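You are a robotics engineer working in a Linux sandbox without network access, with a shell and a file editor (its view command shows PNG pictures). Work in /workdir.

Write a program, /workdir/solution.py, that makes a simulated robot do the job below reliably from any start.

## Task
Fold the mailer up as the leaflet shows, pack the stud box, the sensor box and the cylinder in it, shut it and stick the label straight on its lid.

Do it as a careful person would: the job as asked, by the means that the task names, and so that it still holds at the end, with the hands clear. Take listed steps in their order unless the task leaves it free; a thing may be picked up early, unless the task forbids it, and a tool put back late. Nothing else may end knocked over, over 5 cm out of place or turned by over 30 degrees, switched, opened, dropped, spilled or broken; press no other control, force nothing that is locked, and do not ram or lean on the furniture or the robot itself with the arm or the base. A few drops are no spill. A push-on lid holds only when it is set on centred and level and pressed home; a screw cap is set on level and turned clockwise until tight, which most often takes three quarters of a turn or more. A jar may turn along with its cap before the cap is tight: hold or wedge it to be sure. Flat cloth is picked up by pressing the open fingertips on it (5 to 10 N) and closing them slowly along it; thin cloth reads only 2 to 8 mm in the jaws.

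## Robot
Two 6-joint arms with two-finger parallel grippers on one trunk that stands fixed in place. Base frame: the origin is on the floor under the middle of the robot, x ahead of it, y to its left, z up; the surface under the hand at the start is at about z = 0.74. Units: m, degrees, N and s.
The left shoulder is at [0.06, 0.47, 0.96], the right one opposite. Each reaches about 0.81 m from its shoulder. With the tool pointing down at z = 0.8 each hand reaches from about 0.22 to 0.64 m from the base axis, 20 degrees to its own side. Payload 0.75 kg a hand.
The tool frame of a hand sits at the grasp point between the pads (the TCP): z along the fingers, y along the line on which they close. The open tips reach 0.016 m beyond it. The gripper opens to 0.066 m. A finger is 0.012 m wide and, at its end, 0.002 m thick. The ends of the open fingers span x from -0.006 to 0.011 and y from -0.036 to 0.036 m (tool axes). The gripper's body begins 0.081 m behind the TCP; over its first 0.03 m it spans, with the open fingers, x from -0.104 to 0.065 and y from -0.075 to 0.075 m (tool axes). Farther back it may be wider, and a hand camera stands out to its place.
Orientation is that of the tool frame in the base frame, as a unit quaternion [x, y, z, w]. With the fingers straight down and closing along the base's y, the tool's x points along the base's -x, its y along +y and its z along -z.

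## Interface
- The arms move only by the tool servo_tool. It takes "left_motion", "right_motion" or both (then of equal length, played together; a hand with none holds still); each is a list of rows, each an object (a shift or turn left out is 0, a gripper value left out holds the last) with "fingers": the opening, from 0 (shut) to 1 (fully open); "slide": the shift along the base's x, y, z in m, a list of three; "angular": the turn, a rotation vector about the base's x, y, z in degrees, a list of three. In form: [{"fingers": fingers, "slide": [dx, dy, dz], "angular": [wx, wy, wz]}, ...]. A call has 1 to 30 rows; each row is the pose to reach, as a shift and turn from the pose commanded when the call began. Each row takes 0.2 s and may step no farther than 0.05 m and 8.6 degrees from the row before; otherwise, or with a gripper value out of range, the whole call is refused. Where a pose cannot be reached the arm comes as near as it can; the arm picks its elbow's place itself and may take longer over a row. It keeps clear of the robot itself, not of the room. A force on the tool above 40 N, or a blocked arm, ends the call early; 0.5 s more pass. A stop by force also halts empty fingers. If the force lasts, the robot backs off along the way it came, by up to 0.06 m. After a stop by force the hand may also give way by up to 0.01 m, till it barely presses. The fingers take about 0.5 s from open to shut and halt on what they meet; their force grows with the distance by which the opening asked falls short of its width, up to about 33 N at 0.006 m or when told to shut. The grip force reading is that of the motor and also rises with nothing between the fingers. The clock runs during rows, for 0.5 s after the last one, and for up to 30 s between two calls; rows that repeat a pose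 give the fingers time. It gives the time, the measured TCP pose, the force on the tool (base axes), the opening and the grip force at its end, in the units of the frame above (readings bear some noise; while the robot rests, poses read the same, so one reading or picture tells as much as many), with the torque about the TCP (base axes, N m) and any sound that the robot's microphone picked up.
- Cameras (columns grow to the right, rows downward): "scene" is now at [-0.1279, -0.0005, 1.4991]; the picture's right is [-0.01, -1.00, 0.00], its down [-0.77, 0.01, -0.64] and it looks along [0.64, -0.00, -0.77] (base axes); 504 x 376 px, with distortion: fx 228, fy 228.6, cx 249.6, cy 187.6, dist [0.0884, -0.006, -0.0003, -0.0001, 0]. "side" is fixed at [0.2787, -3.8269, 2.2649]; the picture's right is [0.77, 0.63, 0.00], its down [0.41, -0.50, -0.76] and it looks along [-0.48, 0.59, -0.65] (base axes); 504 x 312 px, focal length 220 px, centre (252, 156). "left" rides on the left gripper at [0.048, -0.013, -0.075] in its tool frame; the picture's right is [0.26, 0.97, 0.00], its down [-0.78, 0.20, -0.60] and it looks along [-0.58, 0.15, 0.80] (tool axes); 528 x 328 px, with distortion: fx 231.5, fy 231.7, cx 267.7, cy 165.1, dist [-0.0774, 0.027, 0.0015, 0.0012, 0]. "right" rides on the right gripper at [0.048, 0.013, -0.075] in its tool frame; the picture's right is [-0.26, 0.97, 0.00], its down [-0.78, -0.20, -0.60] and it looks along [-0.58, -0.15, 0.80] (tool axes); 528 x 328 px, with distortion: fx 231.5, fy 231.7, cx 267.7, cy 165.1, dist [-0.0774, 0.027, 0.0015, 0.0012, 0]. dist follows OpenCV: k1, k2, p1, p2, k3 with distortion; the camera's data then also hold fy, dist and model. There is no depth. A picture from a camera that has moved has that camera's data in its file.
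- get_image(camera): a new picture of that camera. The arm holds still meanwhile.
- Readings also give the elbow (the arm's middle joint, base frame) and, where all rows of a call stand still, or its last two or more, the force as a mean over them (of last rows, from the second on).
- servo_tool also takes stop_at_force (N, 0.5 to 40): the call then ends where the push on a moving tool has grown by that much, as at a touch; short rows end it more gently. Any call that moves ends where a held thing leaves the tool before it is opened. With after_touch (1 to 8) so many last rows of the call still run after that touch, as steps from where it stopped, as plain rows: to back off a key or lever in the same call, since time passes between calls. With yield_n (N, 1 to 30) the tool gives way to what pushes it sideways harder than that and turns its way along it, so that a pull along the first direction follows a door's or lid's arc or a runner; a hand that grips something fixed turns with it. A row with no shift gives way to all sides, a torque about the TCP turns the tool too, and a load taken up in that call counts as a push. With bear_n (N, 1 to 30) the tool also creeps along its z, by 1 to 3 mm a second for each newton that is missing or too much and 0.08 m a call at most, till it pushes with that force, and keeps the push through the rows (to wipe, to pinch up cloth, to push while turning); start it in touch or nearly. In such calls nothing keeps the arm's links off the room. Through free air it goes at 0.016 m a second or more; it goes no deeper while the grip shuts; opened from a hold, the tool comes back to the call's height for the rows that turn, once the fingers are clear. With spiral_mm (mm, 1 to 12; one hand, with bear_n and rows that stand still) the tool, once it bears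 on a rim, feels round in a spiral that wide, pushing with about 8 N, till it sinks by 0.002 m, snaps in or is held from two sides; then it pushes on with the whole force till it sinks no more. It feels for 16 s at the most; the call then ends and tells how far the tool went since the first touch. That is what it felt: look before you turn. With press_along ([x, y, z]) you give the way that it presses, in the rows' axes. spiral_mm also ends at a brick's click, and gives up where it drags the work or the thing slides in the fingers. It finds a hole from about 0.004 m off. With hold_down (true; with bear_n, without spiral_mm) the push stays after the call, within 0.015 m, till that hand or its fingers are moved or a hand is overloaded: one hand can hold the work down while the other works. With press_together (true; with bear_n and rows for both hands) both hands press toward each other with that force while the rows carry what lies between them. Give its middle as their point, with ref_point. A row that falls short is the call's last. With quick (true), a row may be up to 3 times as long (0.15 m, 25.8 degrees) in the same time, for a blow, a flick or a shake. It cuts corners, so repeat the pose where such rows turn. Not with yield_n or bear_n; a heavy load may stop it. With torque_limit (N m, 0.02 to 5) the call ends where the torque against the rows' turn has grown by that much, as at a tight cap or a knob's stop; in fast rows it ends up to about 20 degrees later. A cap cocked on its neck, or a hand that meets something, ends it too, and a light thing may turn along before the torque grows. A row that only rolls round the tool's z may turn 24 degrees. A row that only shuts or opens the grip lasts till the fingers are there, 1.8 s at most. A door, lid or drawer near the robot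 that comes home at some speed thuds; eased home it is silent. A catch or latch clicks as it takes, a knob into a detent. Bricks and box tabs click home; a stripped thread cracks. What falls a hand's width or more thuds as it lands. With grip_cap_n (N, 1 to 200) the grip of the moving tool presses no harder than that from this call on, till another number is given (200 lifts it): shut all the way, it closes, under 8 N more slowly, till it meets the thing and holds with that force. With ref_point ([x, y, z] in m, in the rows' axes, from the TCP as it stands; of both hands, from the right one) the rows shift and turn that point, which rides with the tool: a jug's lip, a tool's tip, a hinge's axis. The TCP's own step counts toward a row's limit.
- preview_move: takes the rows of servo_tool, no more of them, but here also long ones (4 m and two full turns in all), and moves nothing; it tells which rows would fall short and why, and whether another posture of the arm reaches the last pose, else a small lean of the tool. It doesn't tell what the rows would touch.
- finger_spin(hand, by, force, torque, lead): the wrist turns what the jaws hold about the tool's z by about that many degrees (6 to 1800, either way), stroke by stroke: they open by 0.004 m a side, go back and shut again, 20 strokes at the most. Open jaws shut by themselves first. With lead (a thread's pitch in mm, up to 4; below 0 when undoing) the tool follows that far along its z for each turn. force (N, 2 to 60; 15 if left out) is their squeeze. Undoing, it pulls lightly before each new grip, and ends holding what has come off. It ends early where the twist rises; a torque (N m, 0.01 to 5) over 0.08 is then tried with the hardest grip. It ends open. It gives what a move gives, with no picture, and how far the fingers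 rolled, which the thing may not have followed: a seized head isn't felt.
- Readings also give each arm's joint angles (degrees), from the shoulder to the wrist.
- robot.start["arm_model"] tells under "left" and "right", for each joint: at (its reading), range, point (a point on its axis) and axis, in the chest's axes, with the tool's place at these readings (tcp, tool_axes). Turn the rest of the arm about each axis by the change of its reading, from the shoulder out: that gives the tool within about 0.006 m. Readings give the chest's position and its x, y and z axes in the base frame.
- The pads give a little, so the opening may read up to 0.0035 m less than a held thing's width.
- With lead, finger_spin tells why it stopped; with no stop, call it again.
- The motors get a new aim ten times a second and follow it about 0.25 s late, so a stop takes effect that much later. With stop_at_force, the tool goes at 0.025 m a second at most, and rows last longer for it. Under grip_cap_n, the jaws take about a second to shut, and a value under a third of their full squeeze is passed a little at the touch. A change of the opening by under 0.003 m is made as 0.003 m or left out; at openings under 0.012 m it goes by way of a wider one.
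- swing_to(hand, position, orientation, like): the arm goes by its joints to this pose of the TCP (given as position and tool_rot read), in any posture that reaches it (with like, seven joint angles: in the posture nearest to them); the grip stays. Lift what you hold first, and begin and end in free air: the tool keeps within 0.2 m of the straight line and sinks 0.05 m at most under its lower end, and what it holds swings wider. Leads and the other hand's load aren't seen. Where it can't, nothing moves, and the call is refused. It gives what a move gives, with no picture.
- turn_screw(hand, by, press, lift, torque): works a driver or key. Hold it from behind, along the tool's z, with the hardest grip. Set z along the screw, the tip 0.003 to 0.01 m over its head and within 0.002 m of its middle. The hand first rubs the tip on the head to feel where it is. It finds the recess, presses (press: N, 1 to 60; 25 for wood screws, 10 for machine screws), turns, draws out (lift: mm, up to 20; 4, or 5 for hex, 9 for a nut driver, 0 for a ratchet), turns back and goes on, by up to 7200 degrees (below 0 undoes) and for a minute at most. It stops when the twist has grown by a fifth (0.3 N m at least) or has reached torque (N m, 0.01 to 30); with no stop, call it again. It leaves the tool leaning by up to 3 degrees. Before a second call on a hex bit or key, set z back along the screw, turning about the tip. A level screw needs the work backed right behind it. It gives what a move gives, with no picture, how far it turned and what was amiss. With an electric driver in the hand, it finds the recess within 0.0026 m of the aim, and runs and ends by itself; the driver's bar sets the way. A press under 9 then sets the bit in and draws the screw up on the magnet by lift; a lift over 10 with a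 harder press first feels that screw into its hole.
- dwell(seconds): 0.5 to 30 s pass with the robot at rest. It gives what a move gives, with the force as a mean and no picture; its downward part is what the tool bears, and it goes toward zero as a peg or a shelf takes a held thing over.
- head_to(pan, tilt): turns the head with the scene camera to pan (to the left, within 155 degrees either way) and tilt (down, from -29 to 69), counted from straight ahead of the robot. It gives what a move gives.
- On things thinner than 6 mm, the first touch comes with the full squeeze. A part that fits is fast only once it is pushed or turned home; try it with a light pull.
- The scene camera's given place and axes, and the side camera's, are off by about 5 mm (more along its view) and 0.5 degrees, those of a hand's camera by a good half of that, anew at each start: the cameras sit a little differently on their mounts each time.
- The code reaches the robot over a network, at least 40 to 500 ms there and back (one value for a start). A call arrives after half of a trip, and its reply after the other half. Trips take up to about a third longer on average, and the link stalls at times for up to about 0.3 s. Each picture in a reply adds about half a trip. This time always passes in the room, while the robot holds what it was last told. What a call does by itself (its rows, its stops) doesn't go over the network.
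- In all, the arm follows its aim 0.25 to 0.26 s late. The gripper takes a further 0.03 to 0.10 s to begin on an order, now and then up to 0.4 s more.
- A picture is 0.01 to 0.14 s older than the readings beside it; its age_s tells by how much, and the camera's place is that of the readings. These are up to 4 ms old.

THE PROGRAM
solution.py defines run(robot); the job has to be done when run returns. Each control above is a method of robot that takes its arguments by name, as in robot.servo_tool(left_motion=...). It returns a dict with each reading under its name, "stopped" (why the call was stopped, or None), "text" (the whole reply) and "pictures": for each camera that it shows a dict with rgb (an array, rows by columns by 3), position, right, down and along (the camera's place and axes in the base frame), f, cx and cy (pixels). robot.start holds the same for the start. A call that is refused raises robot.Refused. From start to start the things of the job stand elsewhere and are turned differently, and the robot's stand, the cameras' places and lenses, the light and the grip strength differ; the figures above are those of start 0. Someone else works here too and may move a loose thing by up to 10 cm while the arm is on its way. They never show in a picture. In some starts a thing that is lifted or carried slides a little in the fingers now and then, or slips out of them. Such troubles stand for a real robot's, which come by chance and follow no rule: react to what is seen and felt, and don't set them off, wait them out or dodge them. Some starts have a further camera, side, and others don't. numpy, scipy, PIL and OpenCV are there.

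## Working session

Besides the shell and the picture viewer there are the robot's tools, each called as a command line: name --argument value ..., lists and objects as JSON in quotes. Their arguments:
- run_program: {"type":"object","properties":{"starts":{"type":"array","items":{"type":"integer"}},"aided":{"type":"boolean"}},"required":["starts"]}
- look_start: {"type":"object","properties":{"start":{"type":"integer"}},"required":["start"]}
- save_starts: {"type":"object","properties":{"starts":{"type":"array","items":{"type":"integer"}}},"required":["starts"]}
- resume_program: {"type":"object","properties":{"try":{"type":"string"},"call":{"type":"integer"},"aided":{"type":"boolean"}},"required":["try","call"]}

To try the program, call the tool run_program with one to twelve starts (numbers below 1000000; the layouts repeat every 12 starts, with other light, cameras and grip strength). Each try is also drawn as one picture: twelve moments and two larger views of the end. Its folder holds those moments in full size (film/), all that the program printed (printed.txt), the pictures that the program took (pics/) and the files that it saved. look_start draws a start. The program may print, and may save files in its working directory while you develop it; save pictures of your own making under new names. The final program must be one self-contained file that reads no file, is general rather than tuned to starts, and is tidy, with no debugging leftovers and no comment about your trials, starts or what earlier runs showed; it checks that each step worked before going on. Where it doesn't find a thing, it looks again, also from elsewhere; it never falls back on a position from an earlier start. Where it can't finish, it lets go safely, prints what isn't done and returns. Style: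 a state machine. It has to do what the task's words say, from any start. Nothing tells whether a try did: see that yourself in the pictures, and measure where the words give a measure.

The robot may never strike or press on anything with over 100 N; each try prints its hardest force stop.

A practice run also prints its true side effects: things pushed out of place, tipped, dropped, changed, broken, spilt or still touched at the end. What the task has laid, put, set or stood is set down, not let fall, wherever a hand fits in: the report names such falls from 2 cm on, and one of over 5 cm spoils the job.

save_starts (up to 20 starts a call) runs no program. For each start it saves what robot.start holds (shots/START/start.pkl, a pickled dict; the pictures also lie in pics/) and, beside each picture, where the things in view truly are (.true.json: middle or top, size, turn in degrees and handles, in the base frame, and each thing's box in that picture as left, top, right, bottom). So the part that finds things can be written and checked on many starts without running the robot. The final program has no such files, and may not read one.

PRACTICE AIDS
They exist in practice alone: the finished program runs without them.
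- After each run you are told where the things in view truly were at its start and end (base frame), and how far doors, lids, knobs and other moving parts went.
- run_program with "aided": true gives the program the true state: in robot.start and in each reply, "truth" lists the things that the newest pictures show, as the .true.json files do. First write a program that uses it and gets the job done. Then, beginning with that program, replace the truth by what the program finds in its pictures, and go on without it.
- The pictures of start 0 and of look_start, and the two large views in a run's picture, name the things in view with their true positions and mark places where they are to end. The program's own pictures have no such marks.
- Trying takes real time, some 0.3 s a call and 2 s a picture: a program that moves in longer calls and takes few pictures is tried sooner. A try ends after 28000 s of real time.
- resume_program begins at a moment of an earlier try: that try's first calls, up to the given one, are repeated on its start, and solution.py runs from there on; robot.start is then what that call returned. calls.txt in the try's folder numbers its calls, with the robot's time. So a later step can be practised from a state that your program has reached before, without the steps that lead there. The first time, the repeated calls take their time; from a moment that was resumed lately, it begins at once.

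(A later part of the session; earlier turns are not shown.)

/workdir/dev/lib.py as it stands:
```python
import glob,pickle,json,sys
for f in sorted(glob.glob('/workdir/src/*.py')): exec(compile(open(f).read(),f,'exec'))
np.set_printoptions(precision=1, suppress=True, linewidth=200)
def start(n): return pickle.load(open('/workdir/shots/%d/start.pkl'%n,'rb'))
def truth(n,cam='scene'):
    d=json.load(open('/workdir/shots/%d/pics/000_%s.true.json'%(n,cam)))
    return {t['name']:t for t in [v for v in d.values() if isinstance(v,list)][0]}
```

```bash
cd /workdir && sed -n 360,700p src/90_job.py; cat src/99_run.py
```

```text
        self.hold_down(self.right, -15, -50, 50, attitude(-90, -12, 22), 0, (4, -1, -20))
        if self.folds['back'] < 15:
            self.lift(self.left, lift_lid, 17, lid=27)
        pinch_lid(self.left, self.folds['back'], self.folds['lid'])
        if self.left.opening() < 1:
            raise Trouble('the lid could not be gripped')
        raise_back_wall(self.left)
        self.folds.update(back=70, lid=15)
        self.look(back=108, lid=-50)
        if self.folds['lid'] > -20:
            self.left.go(at_lid(45, 35))
            self.folds.update(back=30, lid=35)
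            raise Trouble('the back wall did not swing over')
        self.left.go(at_lid(110, -60, twist=10), at_lid(128, -68, twist=5), at_lid(138, -72), speed=80)
        self.right.let_go([0, 0, 15], [-15, 160, 66])
        crease_back_wall(self.left)
        self.folds.update(back=73, lid=-48)
        self.look(self.both, back=73, lid=-48, left_back_ear=-12, right_back_ear=-12)
        if not self.stands('back'):
            raise Trouble('the back wall does not stand')
        return 'move up'

    def move_up(self):
        if self.stands('front'):
            return 'right ears'
        return 'front wall' if self.bring_to(self.station(0.405, 0.06)) else 'move up'

    def front_wall(self):
        if self.folds['front'] <= 17:
            self.hold_down(self.right, 9, 72, 50, attitude(-66, 4, 35), 0, (-7, 0, -26))
            self.lift(self.left, lift_front_wall, 17, front=30)
            self.right.let_go([0, 0, 12])
        else:
            self.right.travel([24, 112, 50], attitude(-90, 0, 35), 18)
        self.right.pin(24, 112, attitude(-90, 0, 35), 18, load=[-2, 0, -18])
        push_front_wall(self.left)
        self.right.let_go([0, 40, 60])
        self.look(self.both, front=87, left_front_ear=-12, right_front_ear=-12)
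        if not self.stands('front'):
            raise Trouble('the front wall does not stand')
        return 'right ears'

    def right_ears(self):
        self.hold_floor(self.left)
        self.fold_ears(self.right)
        self.left.let_go([0, 0, 80])
        self.left.travel(*WATCH_FOLDING, 66)
        return 'left side'

    def left_side(self):
        if self.is_locked('left'):
            return 'right side'
        self.hold_floor(self.right)
        self.fold_ears(self.left)
        self.crease_side(self.left, self.right)
        self.right.let_go([0, 0, 80])
        return 'left lock'

    def left_lock(self):
        for end in ('front', 'back'):
            ear = 'right %s ear' % end
            self.look(self.right, **{end: self.folds[end], ear: self.folds[ear]})
            upright_end_wall(self.right, end, self.folds[end], self.folds[ear])
            self.folds.update({end: 91, ear: 90})
            if end == 'back':
                self.look()
                self.lock_side(self.left, easer=self.right)
            self.right.grip(30)
            self.right.relax()
            self.right.back_off(50)
        self.look(self.right, back=90, front=90)
        return 'right side'

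    def right_side(self):
        if self.is_locked('right'):
            return 'pack'
        self.hold_box()
        self.mailer.place = self.station(0.355, 0.11)
        self.left.go(([0, 95, 37], astride()), speed=60)
        self.left.go(([0, 95, 35], astride()), speed=30, load=[0, 0, -3])
        self.look(self.right, right_front_ear=80, right_back_ear=80)
        self.fold_ears(self.right)
        self.crease_side(self.right, self.left)
        return 'right lock'

    def right_lock(self):
        self.lock_side(self.right)
        self.put_box()
        return 'pack'

    def pack(self):
        self.centre_box()
        items = self.bench.items
        for name, place in self.packed.items():
            items[name].place = self.mailer.place.absolute(place)
        if not all(thing.place for thing in items.values()):
            self.find_items()
        self.packed = {name: self.mailer.place.relative(thing.place) for name, thing in items.items()
                       if name in self.packed or self.is_inside(thing.place)}
        name = next((name for name in ITEMS if name not in self.packed), None)
        if name is None:
            return 'flap'
        hand = self.take_item(name)
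        _, size, _, x, axes = self.held
        grip = grip_pose(x, axes)
        if not -15 < slant(grip) < 5:
            self.set_aside(hand)
            return 'pack'
        hand.go(([x, 0, 38], axes), carrying=True)
        items[name].place = None
        self.look()
        berth, axes = choose_berth(name, self.packed, grip)
        self.left.go(*way_into_box(self.left, berth, axes), speed=150, carrying=True)
        slid, sunk = self.eyes.find_held(size, hand.side, grip)
        point = berth + [-np.sign(axes[0, 0] * grip[1][0, 0]) * slid, 0, -min(sunk, 0) / 2]
        self.left.go((point + [0, 0, 20], axes), carrying=True)
        self.left.settle()
        self.left.go((point + [0, 0, 8], axes), (point + [6, 0, 4], axes), (point + [6, 0, 0], axes), speed=40)
        self.release_item(self.left, 7)
        there = self.mailer.place.absolute(Place(8 * MM, berth[1] * MM, 0, CARD * MM))
        self.packed[name] = self.mailer.place.relative(self.eyes.find_item(name, [self.eyes.shoot(hand.side)], there) or there)
        return 'pack'

    def flap(self):
        self.look(self.both, lid=self.folds['lid'])
        if self.folds['lid'] > 64:
            return 'shut'
        if self.folds['lid'] > -10:
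            open_lid(self.left, self.folds['lid'], self.folds['flap'])
            self.look(self.both, flap=self.folds['flap'], lid=-30)
            return 'flap'
        self.centre_box()
        if self.folds['flap'] < 55:
            fold_flap(self.left, self.folds['lid'], self.folds['flap'])
            self.look(self.both, flap=72, lid=self.folds['lid'])
        if self.folds['flap'] < 55:
            raise Trouble('the flap does not stay bent')
        return 'wings'

    def wings(self):
        for stroke, angle, enough in ((bend_wings, 42, 22), (squeeze_wings, 93, 80)):
            sides = [side for side in SIDES if self.folds[side + ' wing'] < enough]
            if sides:
                stroke(Hand(self.hands, self.bench, self.mailer, *sides), self.folds['lid'])
                self.look(self.both, lid=self.folds['lid'], **{side + ' wing': angle for side in sides})
                self.centre_box()
            if any(self.folds[side + ' wing'] < enough for side in sides):
                raise Trouble('a wing does not stay up')
        return 'shut'

    def shut(self):
        if self.folds['lid'] < 64:
            swing_lid(self.left, self.folds['lid'], self.folds['flap'])
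            self.folds.update(SPRUNG_LID)
            tuck_flap(self.left)
            self.folds.update(lid=71, flap=112)
        point, axes = on_lid_top(self.folds['lid'] - 1)
        self.right.travel(point + [0, 35, 45], axes, 0)
        self.right.go((point, axes), speed=50)
        self.left.grip(self.left.opening() + 16)
        self.left.shift(-100 * self.left.axes()[:, 2] + [-10, 0, 15])
        self.right.go(*[on_lid_top(lid) for lid in np.linspace(self.folds['lid'], 91, 5)[1:]], speed=30)
        self.right.press([0, 0, -10])
        self.right.let_go([0, 0, 60])
        self.folds.update(SPRUNG_LID)
        self.look(self.both, lid=90, flap=90)
        if self.folds['lid'] < 84:
            raise Trouble('the lid does not stay shut')
        return 'take label'

    def move_box(self):
        """Slides the shut box to where the label can be laid on it."""
        hand, way = self.left, LABELLING.origin - self.mailer.place.origin
        if np.linalg.norm(way) > 15 * MM:
            if self.grasp:
                holder, hand = (self.left, self.right)[::SIGN[self.grasp.side]]
                holder.shift([0, 0, 50], [0, 150, 50])
            slide_box(hand.at(Thing(Place(self.mailer.place.x, self.mailer.place.y, 0, LID_TOP * MM))), way / MM)
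            self.mailer.place = self.mailer.place.shifted(*way[:2], 0)
            self.look(hand, lid=90)
        return 'lay label' if self.grasp else 'take label'

    def move_feeder(self):
        """Makes room at a feeder that stands close to the robot; only once, so that it stays near its place."""
        if self.visits['move feeder'] > 1:
            raise Trouble('the label is out of reach')
        nudge_feeder(self.right.at(Thing(self.bench.feeder)))
        return 'take label'

    def take_label(self):
        self.rest()
        self.find_label()
        label = self.bench.label
        grasp = (choose_label_grasp(self.hands, self.bench, FLAT_PITCHES)
                 or choose_label_grasp(self.hands, self.bench, STEEP_PITCHES))
        if not grasp:
            return 'move feeder' if self.mailer.place.near(LABELLING, 15, 90) else 'move box'
        hand = Hand(self.hands, self.bench, label, grasp.side)
        near, grip, lifted = grasp.taking()
        hand.travel(*near, 26)
        seen = self.eyes.find_label_close(self.eyes.shoot(grasp.side), label.place)
        if not seen:
            raise Trouble('the label is not where it was')
        label.place = seen
        hand.go(grasp.step(2, back=30))
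        hand.settle()
        hand.go(grip, speed=50)
        hand.grip(0, rows=5)
        hand.grip(0)
        if hand.opening() < 6:
            hand.go(grasp.step(12), speed=20)
        if hand.opening() > 1.5:
            hand.go(grip, speed=20)
            raise Trouble('the fingers have met the feeder')
        self.grasp = grasp
        hand.go(lifted, speed=30)
        label.place = None
        if self.eyes.find_label([self.eyes.shoot(grasp.side)], seen, 8):
            self.grasp = None
            raise Trouble('the label has not left the feeder')
        return 'lay label'

    def lay_label(self):
        if not self.grasp:
            return 'press label'
        aim, goal = Thing(label_goal(self.mailer.place)), Thing()
        hand = Hand(self.hands, self.bench, aim, self.grasp.side)
        presser = (self.left if hand.side == 'right' else self.right).at(goal)
        above, *down, out, away = self.grasp.laying()
        hand.travel(*above)
        hand.settle()
        self.look(presser)
        goal.place = label_goal(self.mailer.place)
        if not goal.place.near(aim.place, 10, 5):
            return 'lay label'
        views = [self.eyes.shoot(name) for name in ('scene', presser.side)]
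        hanging = self.eyes.find_held_label(views, aim.place, MIRROR[hand.side] @ above[0]) or aim.place
        aim.place = goal.place.absolute(hanging.relative(aim.place))
        hand.go(down[0])
        hand.settle()
        hand.go(*down[1:], speed=25)
        presser.travel([0, 30, 50], DABBING, 50)
        dab(presser, 20)
        hand.grip(6)
        self.grasp = None
        hand.go(out, speed=25)
        hand.go(away)
        presser.let_go([0, 0, 15], [0, 30, 60])
        return 'press label'

    def press_label(self):
        self.look(self.both, lid=90)
        goal = label_goal(self.mailer.place)
        label = self.eyes.find_label([self.eyes.shoot(name) for name in ('scene', *SIDES)], goal, 28)
        if not label:
            return 'take label'
        presser = self.left.at(Thing(label))
        presser.travel([0, 20, 50], DABBING, 50)
        for y in (0, 20, 38, -20, -38):
            dab(presser, y)
            presser.let_go([0, 0, 15])
        return 'finish'

    def finish(self):
        self.look(self.both, lid=90)
        if self.folds['lid'] < 84:
            print('not done: the lid has come open')
        goal = label_goal(self.mailer.place)
        label = self.eyes.find_label([self.eyes.shoot(name) for name in ('scene', *SIDES)], goal, 28)
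        if not (label and label.near(goal, 15, 5)):
            print('not done: the label is not straight in its place on the lid')
        self.rest()
        return 'done'

    # ------------------------------------------------------------ troubles

    def attempt(self, *actions):
        """Runs each of the actions, whatever becomes of the others."""
        for action in actions:
            with contextlib.suppress(Trouble, self.hands.robot.Refused):
                action()

    def put_back(self):
        """Sets a held item down where it was taken from; one that has slipped out has to be found anew."""
        if not self.held:
            return
        name, _, place, x, axes = self.held
        self.left.relax()
        if self.gripped_size(name):
            self.left.at(Thing(place)).travel([x, 0, 34], axes, carrying=True)
            return self.set_down(place)
        below = Place(*self.left.arm.tip()[:2], self.mailer.place.angle, CARD * MM)
        self.bench.items[name].place = below if self.is_locked('right') and self.is_inside(below, 70) else None
        self.held, self.left.arm.cargo = None, NO_CARGO

    def free(self, hand):
        """Lets go and draws back, unless the hand holds the label."""
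        if not (self.grasp and self.grasp.side == hand.side):
            self.attempt(hand.relax, lambda: hand.grip(min(hand.opening() + 25, 66)), lambda: hand.back_off(70))

    def let_go(self):
        self.attempt(self.put_back, self.put_back)
        for hand in sorted((self.left, self.right), key=Hand.opening, reverse=True):
            self.free(hand)

    def look_anew(self):
        if self.mailer.place and not self.grasp:
            self.look(self.both, **{name: self.folds[name] for name in list(PANELS)[1:] if name not in self.bench.locked})

    def give_up(self):
        self.grasp = None
        self.attempt(self.let_go, self.rest)
        undone = ['the mailer is not folded up'] * (not self.is_locked('right'))
        undone += ['the %s is not packed' % name for name in ITEMS if name not in self.packed]
        undone += ['the lid is not shut'] * (not self.visits['take label']) + ['the label is not stuck on']
        print('not done: ' + '; '.join(undone))
        return 'done'

    def step(self, state):
        """Runs one state. After a trouble the hands let go and an earlier state takes over, but only so often."""
        self.visits[state] += 1
        try:
            if self.visits[state] > MOST_VISITS:
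                raise Trouble('there is no headway')
            return getattr(self, state.replace(' ', '_'))()
        except (Trouble, self.hands.robot.Refused) as trouble:
            print('%s: %s' % (state, trouble))
        self.troubles[state] += 1
        if self.troubles[state] > MOST_TROUBLES:
            return self.give_up()
        self.attempt(self.let_go, self.look_anew)
        return FALL_BACK.get(state, state)


def run(robot):
    job, state = Job(robot), 'survey'
    while state != 'done':
        state = job.step(state)
```

```bash
cd /workdir && cat dev/c34.py && echo ---- && cat dev/dry.py && echo ---- && cat dev/harness.py && echo ---- && cat dev/check.py
```

```text
__name__='x'; exec(open('/workdir/dev/dry.py').read())
import io,contextlib
Hands.settle=lambda *a,**k:None
L={}
Eyes.find_blank=lambda s,v: L['mailer']
Eyes.find_label=lambda s,v,around=None,reach=0,*a: None if reach==8 else around or L['label']
Eyes.find_item=lambda s,n,v,around=None,reach=(8,8): (None if reach[1]==72 else around) if reach[0]<200 else L[n]
def fallows(self,side,qs):
    P=Place(0,0,0); return gaps(*self[side].spheres(np.array(qs)-self[side].cal[:6],.026),dict(a=block(P,((-300,150),(-900,900),(0,170))),c=block(P,((0,170),(390,550),(0,160))),b=block(P,((0,168),(-550,-390),(0,160))))).min()>0
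Hands.allows=fallows
for seed in range(int(sys.argv[1]),int(sys.argv[2])):
    rng=np.random.default_rng(seed); b=Bench()
    while True:
        L['mailer']=b.mailer.place=Place(rng.uniform(.28,.38),rng.uniform(-.01,.16),rng.uniform(-45,45))
        L['label']=b.feeder=Place(rng.uniform(.25,.54),rng.uniform(-.34,-.24),rng.uniform(-40,40),.075)
        pts=b.mailer.place.world([[x,y,1] for p in PANELS.values() for x,y in p[3]])
        fc=b.feeder.world([[x,y,-70] for x in(-38,104) for y in(-60,60)])
        if pts[:,0].min()>.13 and pts[:,0].max()<.665 and fc[:,0].max()<.66 and gaps(pts,np.zeros(len(pts)),{'f':b.blocks()['feeder']}).min()>.015: break
    for nm in ITEMS:
        while True:
            p=Place(rng.uniform(.21,.61),rng.uniform(.2,.5),rng.uniform(-90,90))
            if distance_to_blank(nm,p,b.mailer.place)>12 and distance_to_items(b,nm,p)>22 and outline(nm,p)[:,0].min()>.18: break
        L[nm]=b.items[nm].place=p
    job=make(seed%12,rng,lambda j:Place(0,0,0)); job.mailer.place=job.bench.feeder=job.bench.label.place=None; state='survey'; P=[]; WARN.clear()
    out=io.StringIO()
    with contextlib.redirect_stdout(out):
        try:
            while state!='done': P.append(state); state=job.step(state)
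        except Exception as e: print('CRASH',traceback.format_exc()[-300:])
    W=['%s/%s/%s %.0f'%(*k,min(v)) for k,v in WARN.items() if min(v)<-2 and 'base' not in k[2]]
    T=collections.Counter(out.getvalue().strip().split('\n'))
    if out.getvalue() or W: print(seed,' '.join('%s(%.2f,%.2f,%.0f)'%(k[:3],v.x,v.y,v.angle) for k,v in L.items()),len(P),dict(T),W,flush=True)
    else: print(seed,'ok',end='; ',flush=True)
----
"""dry run of the states: reach, deck and hand-hand gaps, with no robot"""
exec(open('/workdir/dev/lib.py').read())
import traceback,collections
class R:
    def __init__(s,n): s.start=start(n)
class Eyes:
    def __init__(s,h,b): s.h,s.b=h,b
    def shoot(s,n): return None
    def calibrate(s,v): pass
    def see_mailer(s,c): pass
    def posed(s,p): pass
    def find_blank(s,v): t=CTX['truth']['mailer']; return Place(*t['centre'][:2],t['yaw']+90)
    def find_label(s,v,around=None,reach=0,*a): return None if reach==8 else around or Place(*LABELS[CTX['n']%12],.075)
    def find_held_label(s,v,a,g): return a
    def find_label_close(s,v,a): return a
    def find_held(s,*a): return 0,0
    def find_item(s,n,v,around=None,reach=(8,8)):
        if reach[0]<200: return None if reach[1]==72 else around
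        t=next(truth(k,c)[n] for k in range(CTX['n']%12,32,12) for c in('scene','left','right') if n in truth(k,c)); return Place(*t['centre'][:2],wrap(t['yaw'],180))
MAILER.refine=lambda f,p,*a:p
R.Refused=KeyboardInterrupt
WARN=collections.defaultdict(list); CTX={}
def who(): return '.'.join([f.name for f in traceback.extract_stack()[:-2] if f.name not in('play','stay','<lambda>','go','move','shift','trace','sweep','travel','travel_to')][-2:])
def width():
    for f in traceback.walk_stack(None):
        if f[0].f_code.co_name=='gripped_size': return ITEMS[f[0].f_locals['name']][1]*MM
        if f[0].f_code.co_name=='take_label': return 0.0005
    return .005
def fplay(self,plans,fingers=None,loads=None,**o):
    b=CTX['job'].bench; B=b.blocks(['bench','label',*PANELS,*ITEMS]); n=max(map(len,plans.values())); S={}
    for h in SIDES:
        a=self[h]; plan=np.array(plans.get(h,[a.q])); plan=plan[(np.arange(n)*len(plan))//n]
        if fingers and h in fingers: a.width=max(np.atleast_1d(fingers[h])[-1],width())
        S[h]=a.spheres(plan,a.width)
        if h in plans:
            g=gaps(*S[h],B).min((0,1))
            for k,x in zip(B,g):
                if x<.006: WARN[(who(),h,k)].append(x*1000)
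            m=np.degrees(np.minimum(plan-a.limits[:,0],a.limits[:,1]-plan).min(0)); 
            if m.min()<8: WARN[(who(),h,'joint%d'%m.argmin())].append(m.min())
            if np.degrees(plan[:,2].min())<30: WARN[(who(),h,'elbow')].append(np.degrees(plan[:,2].min()))
            if np.degrees(np.abs(plan[:,4]).min())<10: WARN[(who(),h,'wrist0')].append(np.degrees(np.abs(plan[:,4]).min()))
            a.q=a.goal=plan[-1].copy()
    g=(np.linalg.norm(S['left'][0][:,:,None]-S['right'][0][:,None],axis=-1)-S['left'][1][:,None]-S['right'][1]).min()
    if g<.012: WARN[(who(),'both','gap')].append(g*1000)
    self.clicks+=1; CTX['t']+=.2*n+1
def fallows(self,side,qs):
    P=Place(0,0,0); return gaps(*self[side].spheres(np.array(qs)-self[side].cal[:6],.026),dict(a=block(P,((-300,155),(-900,900),(0,180))),c=block(P,((0,175),(385,555),(0,165))),b=block(P,((0,168),(-550,-390),(0,160))))).min()>0
Hands.allows=fallows; Hands.play=fplay; Hands.dwell=lambda s,t:None
def make(n,rng,at):
    job=Job(R(n)); CTX.update(job=job,t=0,n=n,truth=truth(n))
    for h in SIDES:
        a=job.hands[h]; a.cal[:6]=np.radians(rng.uniform(-1,1,6)*[1,1,1,4,4,4]); a.q=a.goal=a.reach(*rest_pose(h))
    job.bench.feeder=job.bench.label.place=Place(*LABELS[n%12],.075)
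    job.mailer.place=at(job).shifted(*rng.uniform(-1,1,3)*[.008,.016,4]); return job
def lab(n):
    for k in range(n,32,12):
        for c in('scene','right'):
            t=truth(k,c).get('label')
            if t: return (*t['centre'][:2],wrap(t['yaw']+90))
LABELS=[lab(n) for n in range(12)]
def dry(states,at,folds={},N=24,pre=None):
    WARN.clear(); fails=collections.Counter()
    for i in range(N):
        job=make(i%12,np.random.default_rng(i),at); job.folds.update(folds)
        if pre: pre(job,i)
        try:
            for s in states: getattr(job,s)()
        except Trouble as e:
            fails[(' '.join('%s:%d'%(f.name,f.lineno) for f in traceback.extract_tb(e.__traceback__)[1:4]),str(e)[:28])]+=1
    print(states,'t=%.0f'%CTX['t'])
    for k,v in fails.items(): print('  FAIL',v,k)
    for k,v in WARN.items(): print('  ',*k,'n=%d min %.0f'%(len(v),min(v)))
ENDS=dict(back=72,lid=-48,front=78)
if __name__=='__main__':
    A=sys.argv[1:]
    if 'b' in A: dry(['back_wall'],lambda j:j.station(.315,.06))
    if 'f' in A: dry(['front_wall'],lambda j:j.station(.405,.06),dict(back=72,lid=-48))
    if 's' in A: dry(['right_ears','left_side','left_lock','right_side','right_lock'],lambda j:j.station(.405,.06),ENDS)
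    BOX={**ENDS,'back':90,'front':90,**{s+' '+p:90 for s in SIDES for p in('outer','top','inner','front ear','back ear')}}
    if 'c' in A: dry(['flap','wings','shut','label'],lambda j:Place(.355,.08,0),BOX)
    if 'all' in A:
        Hands.settle=lambda *a,**k:None
        for n in map(int,A[1:]):
            job=make(n,np.random.default_rng(n),lambda j:Place(0,0,0)); job.mailer.place=None; state='survey'; P=[]
            while state!='done': P.append(state); state=job.step(state)
            print(n,len(P),'t=%.0f'%CTX['t'])
        for k,v in WARN.items():
            if min(v)<0: print('  ',*k,'n=%d min %.0f'%(len(v),min(v)))
----


# ================= development harness
import pickle, os, sys, time, traceback
np.set_printoptions(precision=1, suppress=True, linewidth=200)
Place.__repr__ = lambda self: '(%.4f, %.4f, %.1f)' % (self.x, self.y, self.angle)
TRUE={'back wall':'back','front wall':'front','lid':'lid','tuck flap':'flap','outer wall':'outer','wall top':'top','inner wall':'inner','lid wing':'wing'}
def short(n): return ''.join(w[0] for w in n.split()).capitalize() if ' ' in n else n[:2]
LOG=[None]
def log(*a):
    if LOG[0] is None: LOG[0]=open('log.txt','w')
    LOG[0].write(' '.join(map(str,a))+'\n'); LOG[0].flush()
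class Spy:
    def __init__(s,robot,n=0): s.r=robot; s.start=robot.start; s.Refused=robot.Refused; s.n=n; s.truth={}; s.fresh={}; s.note(robot.start); s.t=0
    def note(s,r):
        if 'truth' in r:
            s.fresh={t['name']:dict(t,n=s.n) for t in r['truth']}; s.truth.update(s.fresh)
        s.t=r.get('time_s',getattr(s,'t',0))
    def __getattr__(s,k):
        f=getattr(s.r,k)
        def g(**kw):
            s.n+=1; r=f(**kw); s.note(r)
            if k=='get_image': c=kw['camera']; PICS.append((c,{k:(np.asarray(v,np.uint8) if k=='rgb' else v) for k,v in r['pictures'][c].items()},{h:(a.q,a.width) for h,a in JOB[0].hands.arms.items()}))
            if 'text' in r:
                for l in r['text'].split('\n'):
                    if not l.startswith(('left_','right_','chest','head','time','taken','truth')) and 'allow a turn' not in l and 'would fall short' not in l: log('   [%d] %s'%(s.n,l[:170]))
            return r
        return g
OFF=[0,0]
def tplace(t,turn=0): return Place(t['centre'][0]+OFF[0],t['centre'][1]+OFF[1],wrap(t['yaw']+turn))
def tc(t): return np.array(t['centre'])+[*OFF,0]
def tfolds(truth):
    o={}
    for n,t in truth.items():
        if 'now' in t and n.startswith('mailer '):
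            n=n[7:]; p=''
            if n.startswith(('left','right')): p,n=n.split(' ',1); p+=' '
            o[p+TRUE.get(n,n)]=t['now']
    return o
LAST={}
def tell(job,tag=''):
    H=job.hands; spy=H.robot; place=job.mailer.place; s=''
    if place is None: return log(spy.n,tag)
    m=spy.fresh.get('mailer')
    if m: s='m(%.0f,%.0f,%.0f,a%.0f,t%.0f)'%(*place.local(tc(m)),wrap(m['yaw']+90-place.angle),m['tilt'])
    f=tfolds(spy.truth); ch={k:v for k,v in f.items() if abs(v-LAST.get(k,0))>=2}; LAST.update(ch)
    log('%d %s'%(spy.n,tag),s,' '.join('%s=%.0f'%(short(k),v) for k,v in sorted(ch.items())),'|',
          ' '.join('%s(%.0f,%.0f,%.0f)e(%.0f,%.0f,%.0f)f(%.0f,%.0f,%.0f)w%.0f'%(h[0],*place.local(H[h].tip()),*(H[h].miss()@place.R*1000),*(H[h].force@place.R),H[h].width*1000) for h in MOVED))
MOVED=[]
PICS=[]
def dump(job,tag,extra=None):
    b=job.bench; spy=job.hands.robot
    P=lambda p:p and (p.x,p.y,p.angle,p.rise)
    pickle.dump(dict(tag=tag,n=spy.n,views=list(PICS),truth=dict(spy.truth),mailer=P(b.mailer.place),folds=dict(b.folds),label=P(b.label.place),locked=set(b.locked),
        items={k:P(v.place) for k,v in b.items.items()},arms={h:(a.q,a.cal,a.width,a.load) for h,a in job.hands.arms.items()},extra=extra,bal=job.eyes.balances,se=job.eyes.scene_error),open('see_%04d.pkl'%spy.n,'wb')); PICS.clear()
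def spy_eyes(job):
    spy=job.hands.robot; E=job.eyes
    def vs(p,name,turn=0):
        t=spy.truth.get(name)
        if not p or not t: return '%s'%p
        return '%s true(%.0f,%.0f,%.0f,a%.1f,t%.0f)%s'%(p,*p.local(tc(t)),wrap(t['yaw']+turn-p.angle,180),t['tilt'],'' if t.get('n',0)>spy.n-8 else ' stale')
    def hook(name,after):
        f=getattr(E,name)
        def g(*a,**k):
            r=f(*a,**k); after(r,*a,**k); return r
        setattr(E,name,g)
    def cal(r,views):
        p=job.mailer.place
        if 'mailer' in spy.truth: t=spy.truth['mailer']; OFF[:]=p.x-t['centre'][0],p.y-t['centre'][1]
        log('  cal',vs(p,'mailer',90),'off',np.array(OFF)*1000,*[np.degrees(job.hands[h].cal[:6]) for h in SIDES]); dump(job,'cal')
    def item(r,name,views,*a,**k):
        log('  item',spy.n,name,len(views),vs(r,name))
        if PICS: dump(job,'item',name)
    def label(r,views,*a,**k):
        log('  label',spy.n,[v.name for v in views],vs(r,'label',90),r and '%.0f'%(r.rise*1000)); dump(job,'label')
    hook('calibrate',cal); hook('find_item',item); hook('find_label',label); hook('find_label_close',lambda r,v,a:label(r,[v]))
    hook('find_held_label',lambda r,v,a,g:(log('  heldlabel',spy.n,r and a.relative(r),vs(a,'label',90)),dump(job,'heldlabel',((a.x,a.y,a.angle,a.rise),g))))
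    hook('find_blank',lambda r,v:log('  blank',vs(r,'mailer',90)))
    hook('find_held',lambda r,n,s,g:(log('  held',n,r),dump(job,'helditem',(n,g))))
    see=E.see_mailer
    def see_mailer(changed):
        b=job.bench; before=(b.mailer.place,dict(b.folds))
        try: see(changed)
        finally:
            after=(b.mailer.place,dict(b.folds)); b.mailer.place=before[0]; b.folds.update(before[1]); dump(job,'mailer',changed); b.mailer.place=after[0]; b.folds.update(after[1])
        tf=tfolds({k:v for k,v in spy.truth.items() if v.get('n',0)>=spy.n-4}); f=dict(b.folds); MOVED[:]=[]
        for s in SIDES:
            if s+' top' in tf and s+' inner' in tf: tf[s+' inner']+=tf[s+' top']-f[s+' top']; tf[s+' top']=f[s+' top']
        tell(job,'SEE %s '%b.mailer.place+' '.join('%s%s:%.0f'%('!'*bool(abs(f[n]-tf.get(n,f[n]))>8),short(n),f[n])+('/%.0f'%tf[n] if abs(f[n]-tf.get(n,f[n]))>3 else '') for n in f if n in changed and (len(changed)<9 or abs(f[n])>5) or abs(f[n]-tf.get(n,f[n]))>8)+' ;')
    E.see_mailer=see_mailer
def freeze(o):
    if isinstance(o,(Place,Thing,Arm,Bench,LabelGrasp)): return ('@',type(o).__name__,freeze(vars(o)))
    if isinstance(o,dict): return {k:freeze(v) for k,v in o.items()}
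    if isinstance(o,(list,tuple)): return type(o)(freeze(v) for v in o)
    return o
def thaw(o):
    if isinstance(o,tuple) and len(o)==3 and isinstance(o[0],str) and o[0]=='@':
        x=object.__new__(globals()[o[1]]); vars(x).update(thaw(o[2])); return x
    if isinstance(o,dict): return {k:thaw(v) for k,v in o.items()}
    if isinstance(o,(list,tuple)): return type(o)(thaw(v) for v in o)
    return o
def save(job,state):
    keep={k:v for k,v in vars(job).items() if k not in('hands','bench','eyes','mailer','folds','left','right','both')}
    eyes={k:v for k,v in vars(job.eyes).items() if k in('balances','scene_error')}
    pickle.dump(freeze(dict(state=state,n=job.hands.robot.n,arms=job.hands.arms,bench=job.bench,keep=keep,eyes=eyes,clicks=job.hands.clicks,off=OFF,truth=job.hands.robot.truth,sig=sig(job.hands.reply))),open('ck_%04d.pkl'%job.hands.robot.n,'wb'))
def sig(r): return tuple(r['left_position'])+tuple(r['right_position'])
JOB=[None]
def make(robot):
    """a job, from the checkpoint that matches the moment if there is one"""
    import glob
    job=JOB[0]=Job(Spy(robot)); state='survey'
    if robot.start.get('time_s',1)>0.5 and RESUME:
        fs=['/workdir/runs/%s/ck_%04d.pkl'%r for r in RESUME]
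        for f in [min(fs,key=lambda f:np.abs(np.subtract(pickle.load(open(f,'rb'))['sig'],sig(robot.start))).sum())]:
            log('resumed',f); d=thaw(pickle.load(open(f,'rb'))); state=d['state']; job.hands.robot.n=d['n']; job.hands.clicks=d['clicks']; OFF[:]=d.get('off',[0,0])
            job.hands.robot.truth={**d['truth'],**job.hands.robot.truth}
            for h in SIDES: vars(job.hands[h]).update(vars(d['arms'][h]))
            b=d['bench']; job.mailer.place=b.mailer.place; job.folds.update(b.folds)
            vars(job.bench).update({k:v for k,v in vars(b).items() if k not in('mailer','folds')}); vars(job).update(d['keep']); vars(job.eyes).update(d['eyes']); job.visits=collections.Counter(job.visits); job.troubles=collections.Counter()
    spy_eyes(job)
    play=Hands.play
    def played(self,plans,*a,**k):
        MOVED[:]=list(plans); who=[f.name for f in traceback.extract_stack()[:-1] if f.name not in('play','played','stay','<lambda>','go','move','shift')][-2:]
        w=''
        if job.mailer.place:
            B=job.bench.blocks(['bench','label',*PANELS])
            for h,plan in plans.items():
                g=gaps(*self[h].spheres(plan,self[h].width),B).min((0,1))
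                w+=''.join(' !%s:%s %.0f'%(h[0],n,x*1000) for n,x in zip(B,g) if x<-.004 and not (n in ITEMS and ('item' in ''.join(who) or 'room' in ''.join(who) or 'pack' in ''.join(who))))
        try: play(self,plans,*a,**k)
        finally:
            if self.stops: MOVED[:]=SIDES
            if w or 'settle' not in who: tell(job,'.'.join(who)+w)
    Hands.play=played
    return job,state
RESUME=None
def drive(job,state,stop='done',begin=None,most=6):
    global print
    state=begin or state; path=[]; t0=time.time(); real=print; spy=job.hands.robot
    def print(*a):
        real('@%d'%spy.n,*[str(x)[:110] for x in a]); log('TROUBLE',*a)
        if sys.exc_info()[0]: log(' '.join('%s:%d'%(f.name,f.lineno) for f in traceback.extract_tb(sys.exc_info()[2])))
    try:
        while state not in('done',stop):
            save(job,state); log('=== %s call %d t=%.0f'%(state,spy.n,spy.t)); path.append('%s@%d'%(state,spy.n))
            if sum(job.troubles.values())>most: raise Trouble('enough')
            state=job.step(state)
        save(job,state); path.append('%s@%d'%(state,spy.n))
    except Exception as e:
        log(traceback.format_exc()); path.append('FAIL@%d %r'%(spy.n,e))
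        for c in ('scene','left','right'): spy.get_image(camera=c)
    real(' '.join(path[-3:]),'t=%.0f real=%.0f'%(spy.t,time.time()-t0))
----
import sys,glob,json,re,numpy as np,cv2
def proj(j,p):
    R=np.array([j['right'],j['down'],j['along']]); X=R@(np.array(p)-j['position']); return int(j['cx']+j['f']*X[0]/X[2]),int(j['cy']+j['f']*X[1]/X[2])
def crop(f,w,h,s,at=(.355,.08,.78)):
    im=cv2.imread(f); j=json.load(open(f[:-4]+'.json')); u,v=proj(j,at)
    im=cv2.copyMakeBorder(im,400,400,400,400,0)[v+400-h//2:v+400+h//2,u+400-w//2:u+400+w//2]
    im=np.clip(im*(200/np.percentile(im,99)),0,255).astype(np.uint8)
    return cv2.resize(im,None,fx=s,fy=s,interpolation=cv2.INTER_CUBIC)
A,B=[],[]
for d in sorted(glob.glob('runs/%s_start*'%sys.argv[1])):
    P=sorted(glob.glob(d+'/pics/*.png'),key=lambda f:int(re.search(r'(\d+)_\w+\.png',f)[1])); K=[f.split('_')[-1][:-4] for f in P]
    def orange(f):
        im=crop(f,70,50,1).astype(float); return ((im[...,2]>2.2*im[...,1])&(im[...,2]>80)).sum()
    last=max(i for i,f in enumerate(P) if K[i]=='scene' and orange(f)>25)
    single=max(i for i in range(last) if K[i]=='left' and K[i-1]!='scene')
    a=cv2.resize(cv2.imread(P[single]),(320,200)); a=np.clip(a*(220/np.percentile(a,99)),0,255).astype(np.uint8)
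    t=np.hstack([a,cv2.resize(crop(P[last],100,80,3),(250,200))]); cv2.putText(t,d[-3:],(4,16),0,.6,(0,255,255),2); A.append(t)
    t=np.hstack([cv2.resize(crop(P[-3],96,72,3),(266,200)),cv2.resize(crop(P[-1],260,200,1),(260,200))]); cv2.putText(t,d[-3:],(4,16),0,.6,(0,255,255),2); B.append(t)
for T,n in((A,'packed'),(B,'finished')):
    T+=[T[0]*0]*(-len(T)%3); cv2.imwrite('pics/%s.png'%n,np.vstack([np.hstack(T[i:i+3]) for i in range(0,len(T),3)]))
```

```bash
cd /workdir && cat src/10_base.py src/20_arm.py
```

```text
"""Folds a roll-end mailer, packs three items in it, shuts it and sticks the label on its lid.

The arms and cameras are first calibrated on the flat blank. From then on a model of the mailer (its place and the angle
of each fold) is fitted to the pictures after every step, and the hands are moved in the mailer's own frame: in mm, with
X toward the lid and Y toward the hand's side. The state machine is the class Job, at the end of the file.
"""
import collections
import contextlib
import copy
import functools
import itertools
import re

import numpy as np
import cv2
from scipy.spatial.transform import Rotation

SIDES = ('left', 'right')
SIGN = {'left': 1, 'right': -1}
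MM = 0.001
TABLE = 0.74                                  # height of the bench top
DOWN = np.diag([-1.0, 1.0, -1.0])             # tool axes with the fingers straight down
TIP = np.array([3.3, 0.0, 16.0]) * MM         # middle of the fingertips in the tool frame
FULL_OPENING = 0.066


class Trouble(Exception):
    """A step that cannot be finished."""


def rot(axis, degrees):
    return spin(np.radians(degrees) * np.eye(3)['xyz'.index(axis)])


def spin(vector):
    return cv2.Rodrigues(np.asarray(vector, float))[0]


def unspin(matrix):
    return Rotation.from_matrix(matrix).as_rotvec()


def unit(v):
    v = np.asarray(v, float)
    return v / (np.linalg.norm(v, axis=-1, keepdims=True) + 1e-12)


def wrap(degrees, period=360):
    return (degrees + period / 2) % period - period / 2


def attitude(yaw, lean_x=0.0, lean_y=0.0):
    """Tool axes: fingers down, turned by yaw, the wrist leaning toward +x and +y (degrees)."""
    return spin(np.radians([-lean_y, lean_x, 0.0])) @ rot('z', yaw) @ DOWN


def pointing(along, camera_side):
    """Tool axes with the fingers along one direction and the hand camera toward another."""
    z = unit(along)
    y = unit(np.cross(z, camera_side))
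    return np.array([np.cross(y, z), y, z]).T


def polar(centre, outward, radius, degrees):
    """A point on an upright circle; the angle counts upward from the level direction outward."""
    a = np.radians(degrees)
    return np.asarray(centre, float) + radius * (np.cos(a) * np.r_[outward, 0] + [0, 0, np.sin(a)])


class Place:
    """A frame on the bench top. Its own coordinates are in mm."""

    def __init__(self, x, y, angle, rise=0.0):
        self.x, self.y, self.angle, self.rise = x, y, angle, rise
        self.origin, self.R = np.array([x, y, TABLE + rise]), rot('z', angle)

    def world(self, local):
        return np.asarray(local, float) * MM @ self.R.T + self.origin

    def local(self, world):
        return (np.asarray(world) - self.origin) @ self.R / MM

    def pose(self, point, axes, at=TIP):
        """The TCP pose that puts the tool's point `at` on a local point, with local tool axes."""
        R = self.R @ axes
        return self.world(point) - R @ at, R

    def shifted(self, dx, dy, turn, dz=0.0):
        return Place(self.x + dx, self.y + dy, self.angle + turn, self.rise + dz)

    def relative(self, other):
        """Another place as it lies in this one's frame."""
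        return Place(*self.local(other.origin)[:2] * MM, other.angle - self.angle, other.rise)

    def absolute(self, other):
        """Where a place is that is given in this one's frame."""
        return Place(*self.world(other.origin / MM)[:2], other.angle + self.angle, other.rise)

    def near(self, other, distance, turn):
        return np.hypot(self.x - other.x, self.y - other.y) < distance * MM and abs(self.angle - other.angle) < turn


# ---------------------------------------------------------------- arms

CAMERA_AT = {'left': np.array([48.0, -13.0, -75.0]) * MM, 'right': np.array([48.0, 13.0, -75.0]) * MM}
CAMERA_AXES = {'left': Rotation.from_matrix([[0.2555, -0.7753, -0.5776], [0.9668, 0.2052, 0.1521],
                                             [0.0, -0.5973, 0.802]]).as_matrix()}
CAMERA_AXES['right'] = np.diag([1, -1, 1]) @ CAMERA_AXES['left'] @ np.diag([-1, 1, 1])
JOINTS = [0, 1, 3, 4, 5, 6]
# Joint behaviour in radians; the terms "per lever" scale with the hand's lever arm about the joint.
STICTION = np.radians([0.18, 0.40, 0.42, 0.17, 0.25, 0.20])
STICTION_PER_LEVER = np.radians([0, 1.4, 0, 0, 0, 0])
SAG_PER_LEVER = np.radians([0, 2.9, 1.1, 1.0, 1.0, 0])
FLEX_PER_LEVER = np.radians([0, 0.2, 1.7, 1.0, 0, 0])
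STIFFNESS = np.array([134.0, 300.0, 400.0, 53.0, 110.0, 15.0])     # N m per radian
REVERSAL = np.radians([0.06, 0.08, 0.10, 0.15, 0.15, 0.2])
NO_CARGO = np.zeros((0, 4))


def hand_spheres(side, opening):
    """Spheres (x, y, z, radius in the tool frame) that cover a hand."""
    fingers = [(x, s * (opening / MM / 2 + y), z, r) for s in (1, -1) for x, y, z, r in
               ((3, 1, 11, 5), (2, 4, 0, 9), (0, 8, -20, 15), (-1, 13, -45, 24), (-4, 13, -66, 24))]
    rail = [(x, y, -90, 20) for x in (-17, 7) for y in (-62, -31, 0, 31, 62)]
    rest = [(44, -13 * SIGN[side], -86, 24), (-52, 0, -118, 32), (-88, 0, -118, 32),
            (0, 0, -125, 42), (0, 0, -165, 42), (0, 0, -205, 45)]
    return np.array(fingers + rail + rest) * MM


class Arm:
    """One arm: its kinematics, its calibration and what it was last told."""

    def __init__(self, start, side):
        model = start['arm_model'][side]
        chest = np.array(start['chest position'])
        self.side = side
        self.zero = np.radians(np.array(model['at'])[JOINTS])
        self.limits = np.radians(np.array(model['range'])[JOINTS])
        self.points = np.array(model['point'])[JOINTS] + chest
        self.axes = unit(np.array(model['axis'])[JOINTS])
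        self.tcp = np.array(model['tcp']) + chest
        self.tool = Rotation.from_matrix(np.array(model['tool_axes']).T).as_matrix()
        self.cal = np.zeros(15)               # joint offsets, camera shift, camera turn, base shift
        self.read(start)
        self.goal = self.q.copy()             # motor angles that are wanted
        self.slack = np.zeros(6)              # -1..1: the side on which each joint's friction is taken up
        self.load = np.zeros(3)               # the force that the fingertips are to bear on the work
        self.cargo = NO_CARGO                 # spheres that cover what the hand holds
        self.sent = self.aim(self.goal)

    def read(self, reply):
        side = self.side
        q = np.radians(np.array(reply[side + '_joint angles'])[JOINTS])
        self.q = self.solve(np.array(reply[side + '_position']),
                            Rotation.from_quat(reply[side + '_tool_rot']).as_matrix(), q, true=False)[0]
        self.width = reply[side + '_grip_width']
        self.force = np.array(reply[side + '_contact_force'])

    def chain(self, q):
        """TCP position, tool axes and Jacobian of the ideal arm."""
        R, t, axes, points = np.eye(3), np.zeros(3), [], []
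        for axis, point, turn in zip(self.axes, self.points, q - self.zero):
            axes.append(R @ axis)
            points.append(R @ point + t)
            step = spin(axis * turn)
            t = t + R @ (point - step @ point)
            R = R @ step
        p, axes = R @ self.tcp + t, np.array(axes)
        return p, R @ self.tool, np.vstack([np.cross(axes, p - np.array(points)).T, axes.T])

    def levers(self, q):
        _, R, J = self.chain(q)
        return -(J[:3] + np.cross(J[3:].T, -0.12 * R[:, 2]).T)[2]

    def pose(self, q=None, cal=None):
        """The true TCP pose at given motor angles (by default, where the arm is)."""
        q = self.q if q is None else q
        cal = self.cal if cal is None else cal
        p, R, _ = self.chain(q + cal[:6] - FLEX_PER_LEVER * self.levers(q))
        return p + cal[12:15], R

    def camera(self, q=None, cal=None):
        cal = self.cal if cal is None else cal
        p, R = self.pose(q, cal)
        return p + R @ (CAMERA_AT[self.side] + cal[6:9]), R @ CAMERA_AXES[self.side] @ spin(cal[9:12])

    def tip(self, at=TIP):
        p, R = self.pose()
        return p + R @ at

    def solve(self, p, R, q, true=True):
        """Motor angles for a pose, and whether the arm can take them."""
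        if true:
            p, q = p - self.cal[12:15], q + self.cal[:6]
        for _ in range(40):
            p0, R0, J = self.chain(q)
            error = np.r_[p - p0, unspin(R @ R0.T)]
            if np.abs(error).max() < 1e-5:
                break
            step = np.linalg.solve(J.T @ J + 1e-6 * np.eye(6), J.T @ error)
            q = q + step * min(1.0, 0.3 / np.abs(step).max())
        if true:
            q = q - self.cal[:6] + FLEX_PER_LEVER * self.levers(q - self.cal[:6])
        inside = np.all(q > self.limits[:, 0] + 0.05) and np.all(q < self.limits[:, 1] - 0.05)
        return q, bool(np.abs(error).max() < 1e-3 and inside and q[2] > np.radians(22))

    def natural(self, p, R):
        """A first guess of the motor angles for a pose: elbow up, forearm rolled as little as it can be."""
        wrist = p - 0.2 * R[:, 2] - self.points[1]
        heading = np.arctan2(wrist[1], wrist[0])
        q = np.array([heading * np.sign(self.axes[0][2]), 0.3, 1.7, 0.0, 0.0, 0.0])
        for _ in range(8):
            at, axes, J = self.chain(q)
            J = J[:3, :3] + np.cross(J[3:, :3].T, -0.2 * axes[:, 2]).T
            q[:3] += np.clip(np.linalg.lstsq(J, wrist + self.points[1] - at + 0.2 * axes[:, 2], rcond=1e-3)[0], -0.4, 0.4)
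        _, axes, J = self.chain(q)
        along, across = J[3:, 3], J[3:, 4]
        forward = along * np.sign(along @ axes[:, 2])
        bend = np.cross(forward, R[:, 2])
        q[3] = np.arctan2(np.cross(across, bend) @ along, across @ bend)
        q[4] = np.arctan2(np.linalg.norm(bend), forward @ R[:, 2])
        _, axes, J = self.chain(q)
        q[5] = np.arctan2(np.cross(axes[:, 0], R[:, 0]) @ J[3:, 5], axes[:, 0] @ R[:, 0])
        return q

    def reach(self, p, R):
        """Motor angles for a pose, in the natural posture; None if it is out of reach."""
        q, fine = self.solve(p, R, self.natural(p, R))
        return q if fine else None

    def stretch(self, tip, R, q):
        """Motor angles near q that put the fingertips on a point; if it must, the wrist leans toward the shoulder."""
        axis = np.cross(unit((tip - self.points[1]) * [1, 1, 0]), [0, 0, 1])
        for lean in np.arange(0, 22, 1.5):
            axes = spin(np.radians(lean) * axis) @ R
            found, fine = self.solve(tip - axes @ TIP, axes, q)
            if fine:
                return found
        raise Trouble('the %s hand cannot reach %s' % (self.side, np.round(tip, 3)))

    def spheres(self, postures, opening):
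        """For each posture the middles of the spheres that cover hand and forearm; and their radii."""
        R, t, joints = np.eye(3)[None], np.zeros((1, 3)), []
        for axis, point, turn in zip(self.axes, self.points, (np.atleast_2d(postures) + self.cal[:6] - self.zero).T):
            joints.append(R @ point + t)
            step = Rotation.from_rotvec(np.outer(turn, axis)).as_matrix()
            t, R = t + np.einsum('nij,nj->ni', R * np.ones_like(step), point - step @ point), R @ step
        hand = np.vstack([hand_spheres(self.side, opening), self.cargo])
        forearm = joints[4][:, None] + np.linspace(0.2, 1, 5)[:, None] * (joints[2] - joints[4])[:, None]
        middles = (R @ self.tcp + t)[:, None] + hand[:, :3] @ (R @ self.tool).transpose(0, 2, 1)
        return np.concatenate([middles, forearm], 1), np.r_[hand[:, 3], [0.04] * 5]

    def aim(self, q):
        """The pose to command so that the joints come to q against sag, friction and the load."""
        levers = self.levers(q)
        _, R, J = self.chain(q)
        bend = (J[:3] + np.cross(J[3:].T, R @ TIP).T).T @ self.load / STIFFNESS
        friction = self.slack * (STICTION + STICTION_PER_LEVER * np.abs(levers))
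        return self.chain(q - SAG_PER_LEVER * levers + friction + bend)[:2]

    def advance(self, q, load):
        """Takes q as the next goal and gives the pose to command for it."""
        self.slack = np.clip(self.slack + (q - self.goal) / REVERSAL, -1, 1)
        self.goal, self.load = q, load
        return self.aim(q)

    def rebase(self):
        """In free air: takes the measured angles as the ones that the present command leads to."""
        self.goal, self.load = self.q.copy(), np.zeros(3)
        self.sent = self.aim(self.q)

    def miss(self):
        """How far the fingertips are from their goal, as a vector."""
        p, R = self.pose(self.goal)
        return self.tip() - p - R @ TIP


class Hands:
    """Moves both arms along paths of true TCP poses."""

    def __init__(self, robot):
        self.robot = robot
        self.arms = {side: Arm(robot.start, side) for side in SIDES}
        self.reply = robot.start
        self.clicks = self.stops = 0

    def __getitem__(self, side):
        return self.arms[side]

    def take(self, reply):
        self.reply = reply
        self.clicks += sum(line.count('click') for line in reply['text'].split('\n') if line.startswith('heard'))
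        for arm in self.arms.values():
            arm.read(reply)

    def trace(self, paths, speed):
        """Motor angles, one set a row, along straight lines through each hand's poses; and the rows of each leg."""
        plans, counts = {side: [self.arms[side].goal] for side in paths}, []
        last = {side: self.arms[side].pose(self.arms[side].goal) for side in paths}
        for poses in zip(*paths.values()):
            legs = {side: (last[side][0] + last[side][1] @ TIP, p + R @ TIP, unspin(R @ last[side][1].T))
                    for side, (p, R) in zip(paths, poses)}
            counts.append(1 + int(max(max(np.linalg.norm(b - a) / (0.2 * speed), np.degrees(np.linalg.norm(turn)) / 5.5)
                                      for a, b, turn in legs.values())))
            for side, (a, b, turn) in legs.items():
                for f in np.arange(1, counts[-1] + 1) / counts[-1]:
                    plans[side].append(self.arms[side].stretch(a + (b - a) * f, spin(turn * f) @ last[side][1], plans[side][-1]))
            last = dict(zip(paths, poses))
        return {side: plan[1:] for side, plan in plans.items()}, counts

    def play(self, plans, fingers=None, loads=None, **options):
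        """Moves through motor angles. For each hand, fingers and loads give a value, or values in turn."""
        fingers, loads = fingers or {}, loads or {}
        count = max(map(len, plans.values()))
        aims = [{} for _ in range(count)]
        for side, plan in plans.items():
            arm = self.arms[side]
            marks = np.vstack([arm.load, loads.get(side, arm.load)])
            widths = np.atleast_1d(fingers.get(side, np.nan))
            for i, aim in enumerate(aims):
                force = np.array([np.interp((i + 1) / count, np.linspace(0, 1, len(marks)), m) for m in marks.T])
                aim[side] = (*arm.advance(plan[-(-(i + 1) * len(plan) // count) - 1], force), widths[min(i, len(widths) - 1)])
        aims.append(aims[-1])
        self.stops = 0
        while aims:
            aims = aims[self.send(aims, **options):]

    def send(self, aims, carrying=False, stride=0.045, **options):
        """Sends as many aims (pose and opening, by hand) as fit into one call. Gives the number that are done."""
        first = last = {side: self.arms[side].sent for side in aims[0]}
        call, source = {side + '_motion': [] for side in first}, []
        for i, aim in enumerate(aims):
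            ways = {s: (aim[s][0] - last[s][0], unspin(aim[s][1] @ last[s][1].T)) for s in aim}
            parts = 1 + min(29, int(max(max(np.linalg.norm(shift) / stride, np.linalg.norm(turn) / 0.14)
                                        for shift, turn in ways.values())))
            if len(source) + parts > 30:
                break
            for side, (shift, turn) in ways.items():
                for f in np.arange(1, parts + 1) / parts:
                    row = {'slide': (last[side][0] + f * shift - first[side][0]).tolist(),
                           'angular': np.degrees(unspin(spin(f * turn) @ last[side][1] @ first[side][1].T)).tolist()}
                    if np.isfinite(aim[side][2]):
                        row['fingers'] = float(np.clip(aim[side][2] / FULL_OPENING, 0, 1))
                    call[side + '_motion'].append(row)
                self.arms[side].sent = aim[side][:2]
            source, last = source + [i] * parts, aim
        self.take(self.robot.servo_tool(**call, **options))
        stopped = self.reply['stopped'] or 'out of reach' * ('approached as far' in self.reply['text'])
        if not stopped:
            return source[-1] + 1
        wanted = {side: copy.copy(arm) for side, arm in self.arms.items()}
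        for side in SIDES if self.reply['stopped'] else first:
            self.arms[side].slack = np.zeros(6)
            self.arms[side].rebase()
        row = re.search(r'row (\d+)', stopped)
        jolted = any(side + ' hand' in stopped for side in SIDES if side not in first)
        self.stops += 1
        if row and self.stops < 5 and (jolted or 'left the tool' in stopped and not carrying):
            for side, arm in self.arms.items():
                arm.goal, arm.load, arm.slack = wanted[side].goal, wanted[side].load, wanted[side].slack
                for aim in aims:
                    aim.setdefault(side, (*wanted[side].sent, np.nan))
            return min(source[min(int(row[1]), len(source)) - 1], len(aims) - 1)
        raise Trouble('a move was cut short (%s)' % stopped)

    def settle(self, sides, within=1.2 * MM, tries=3):
        """In free air: corrects the arms till their fingertips are on their goals."""
        goals = {side: self.arms[side].goal for side in sides}
        for attempt in range(tries + 1):
            off = {side: [goals[side]] for side in sides if np.linalg.norm(self.arms[side].miss()) > within}
            for side in sides:
                self.arms[side].rebase()
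            if not off or attempt == tries:
                break
            self.play(off)

    def allows(self, side, postures):
        """Whether the robot would let an arm go through these postures."""
        arm = self.arms[side]
        aims = [arm.aim(q) for q in [*np.linspace(arm.goal, postures[0], 7)[1:-1], *postures]]
        rows = [{'slide': (p - arm.sent[0]).tolist(), 'angular': np.degrees(unspin(R @ arm.sent[1].T)).tolist()} for p, R in aims]
        short = re.search(r'fall short: row ([\d, ]+)', self.robot.preview_move(**{side + '_motion': rows})['text'])
        return not short or max(map(int, re.findall(r'\d+', short[1]))) <= len(rows) - len(postures)

    def dwell(self, seconds):
        self.take(self.robot.dwell(seconds=seconds))
```

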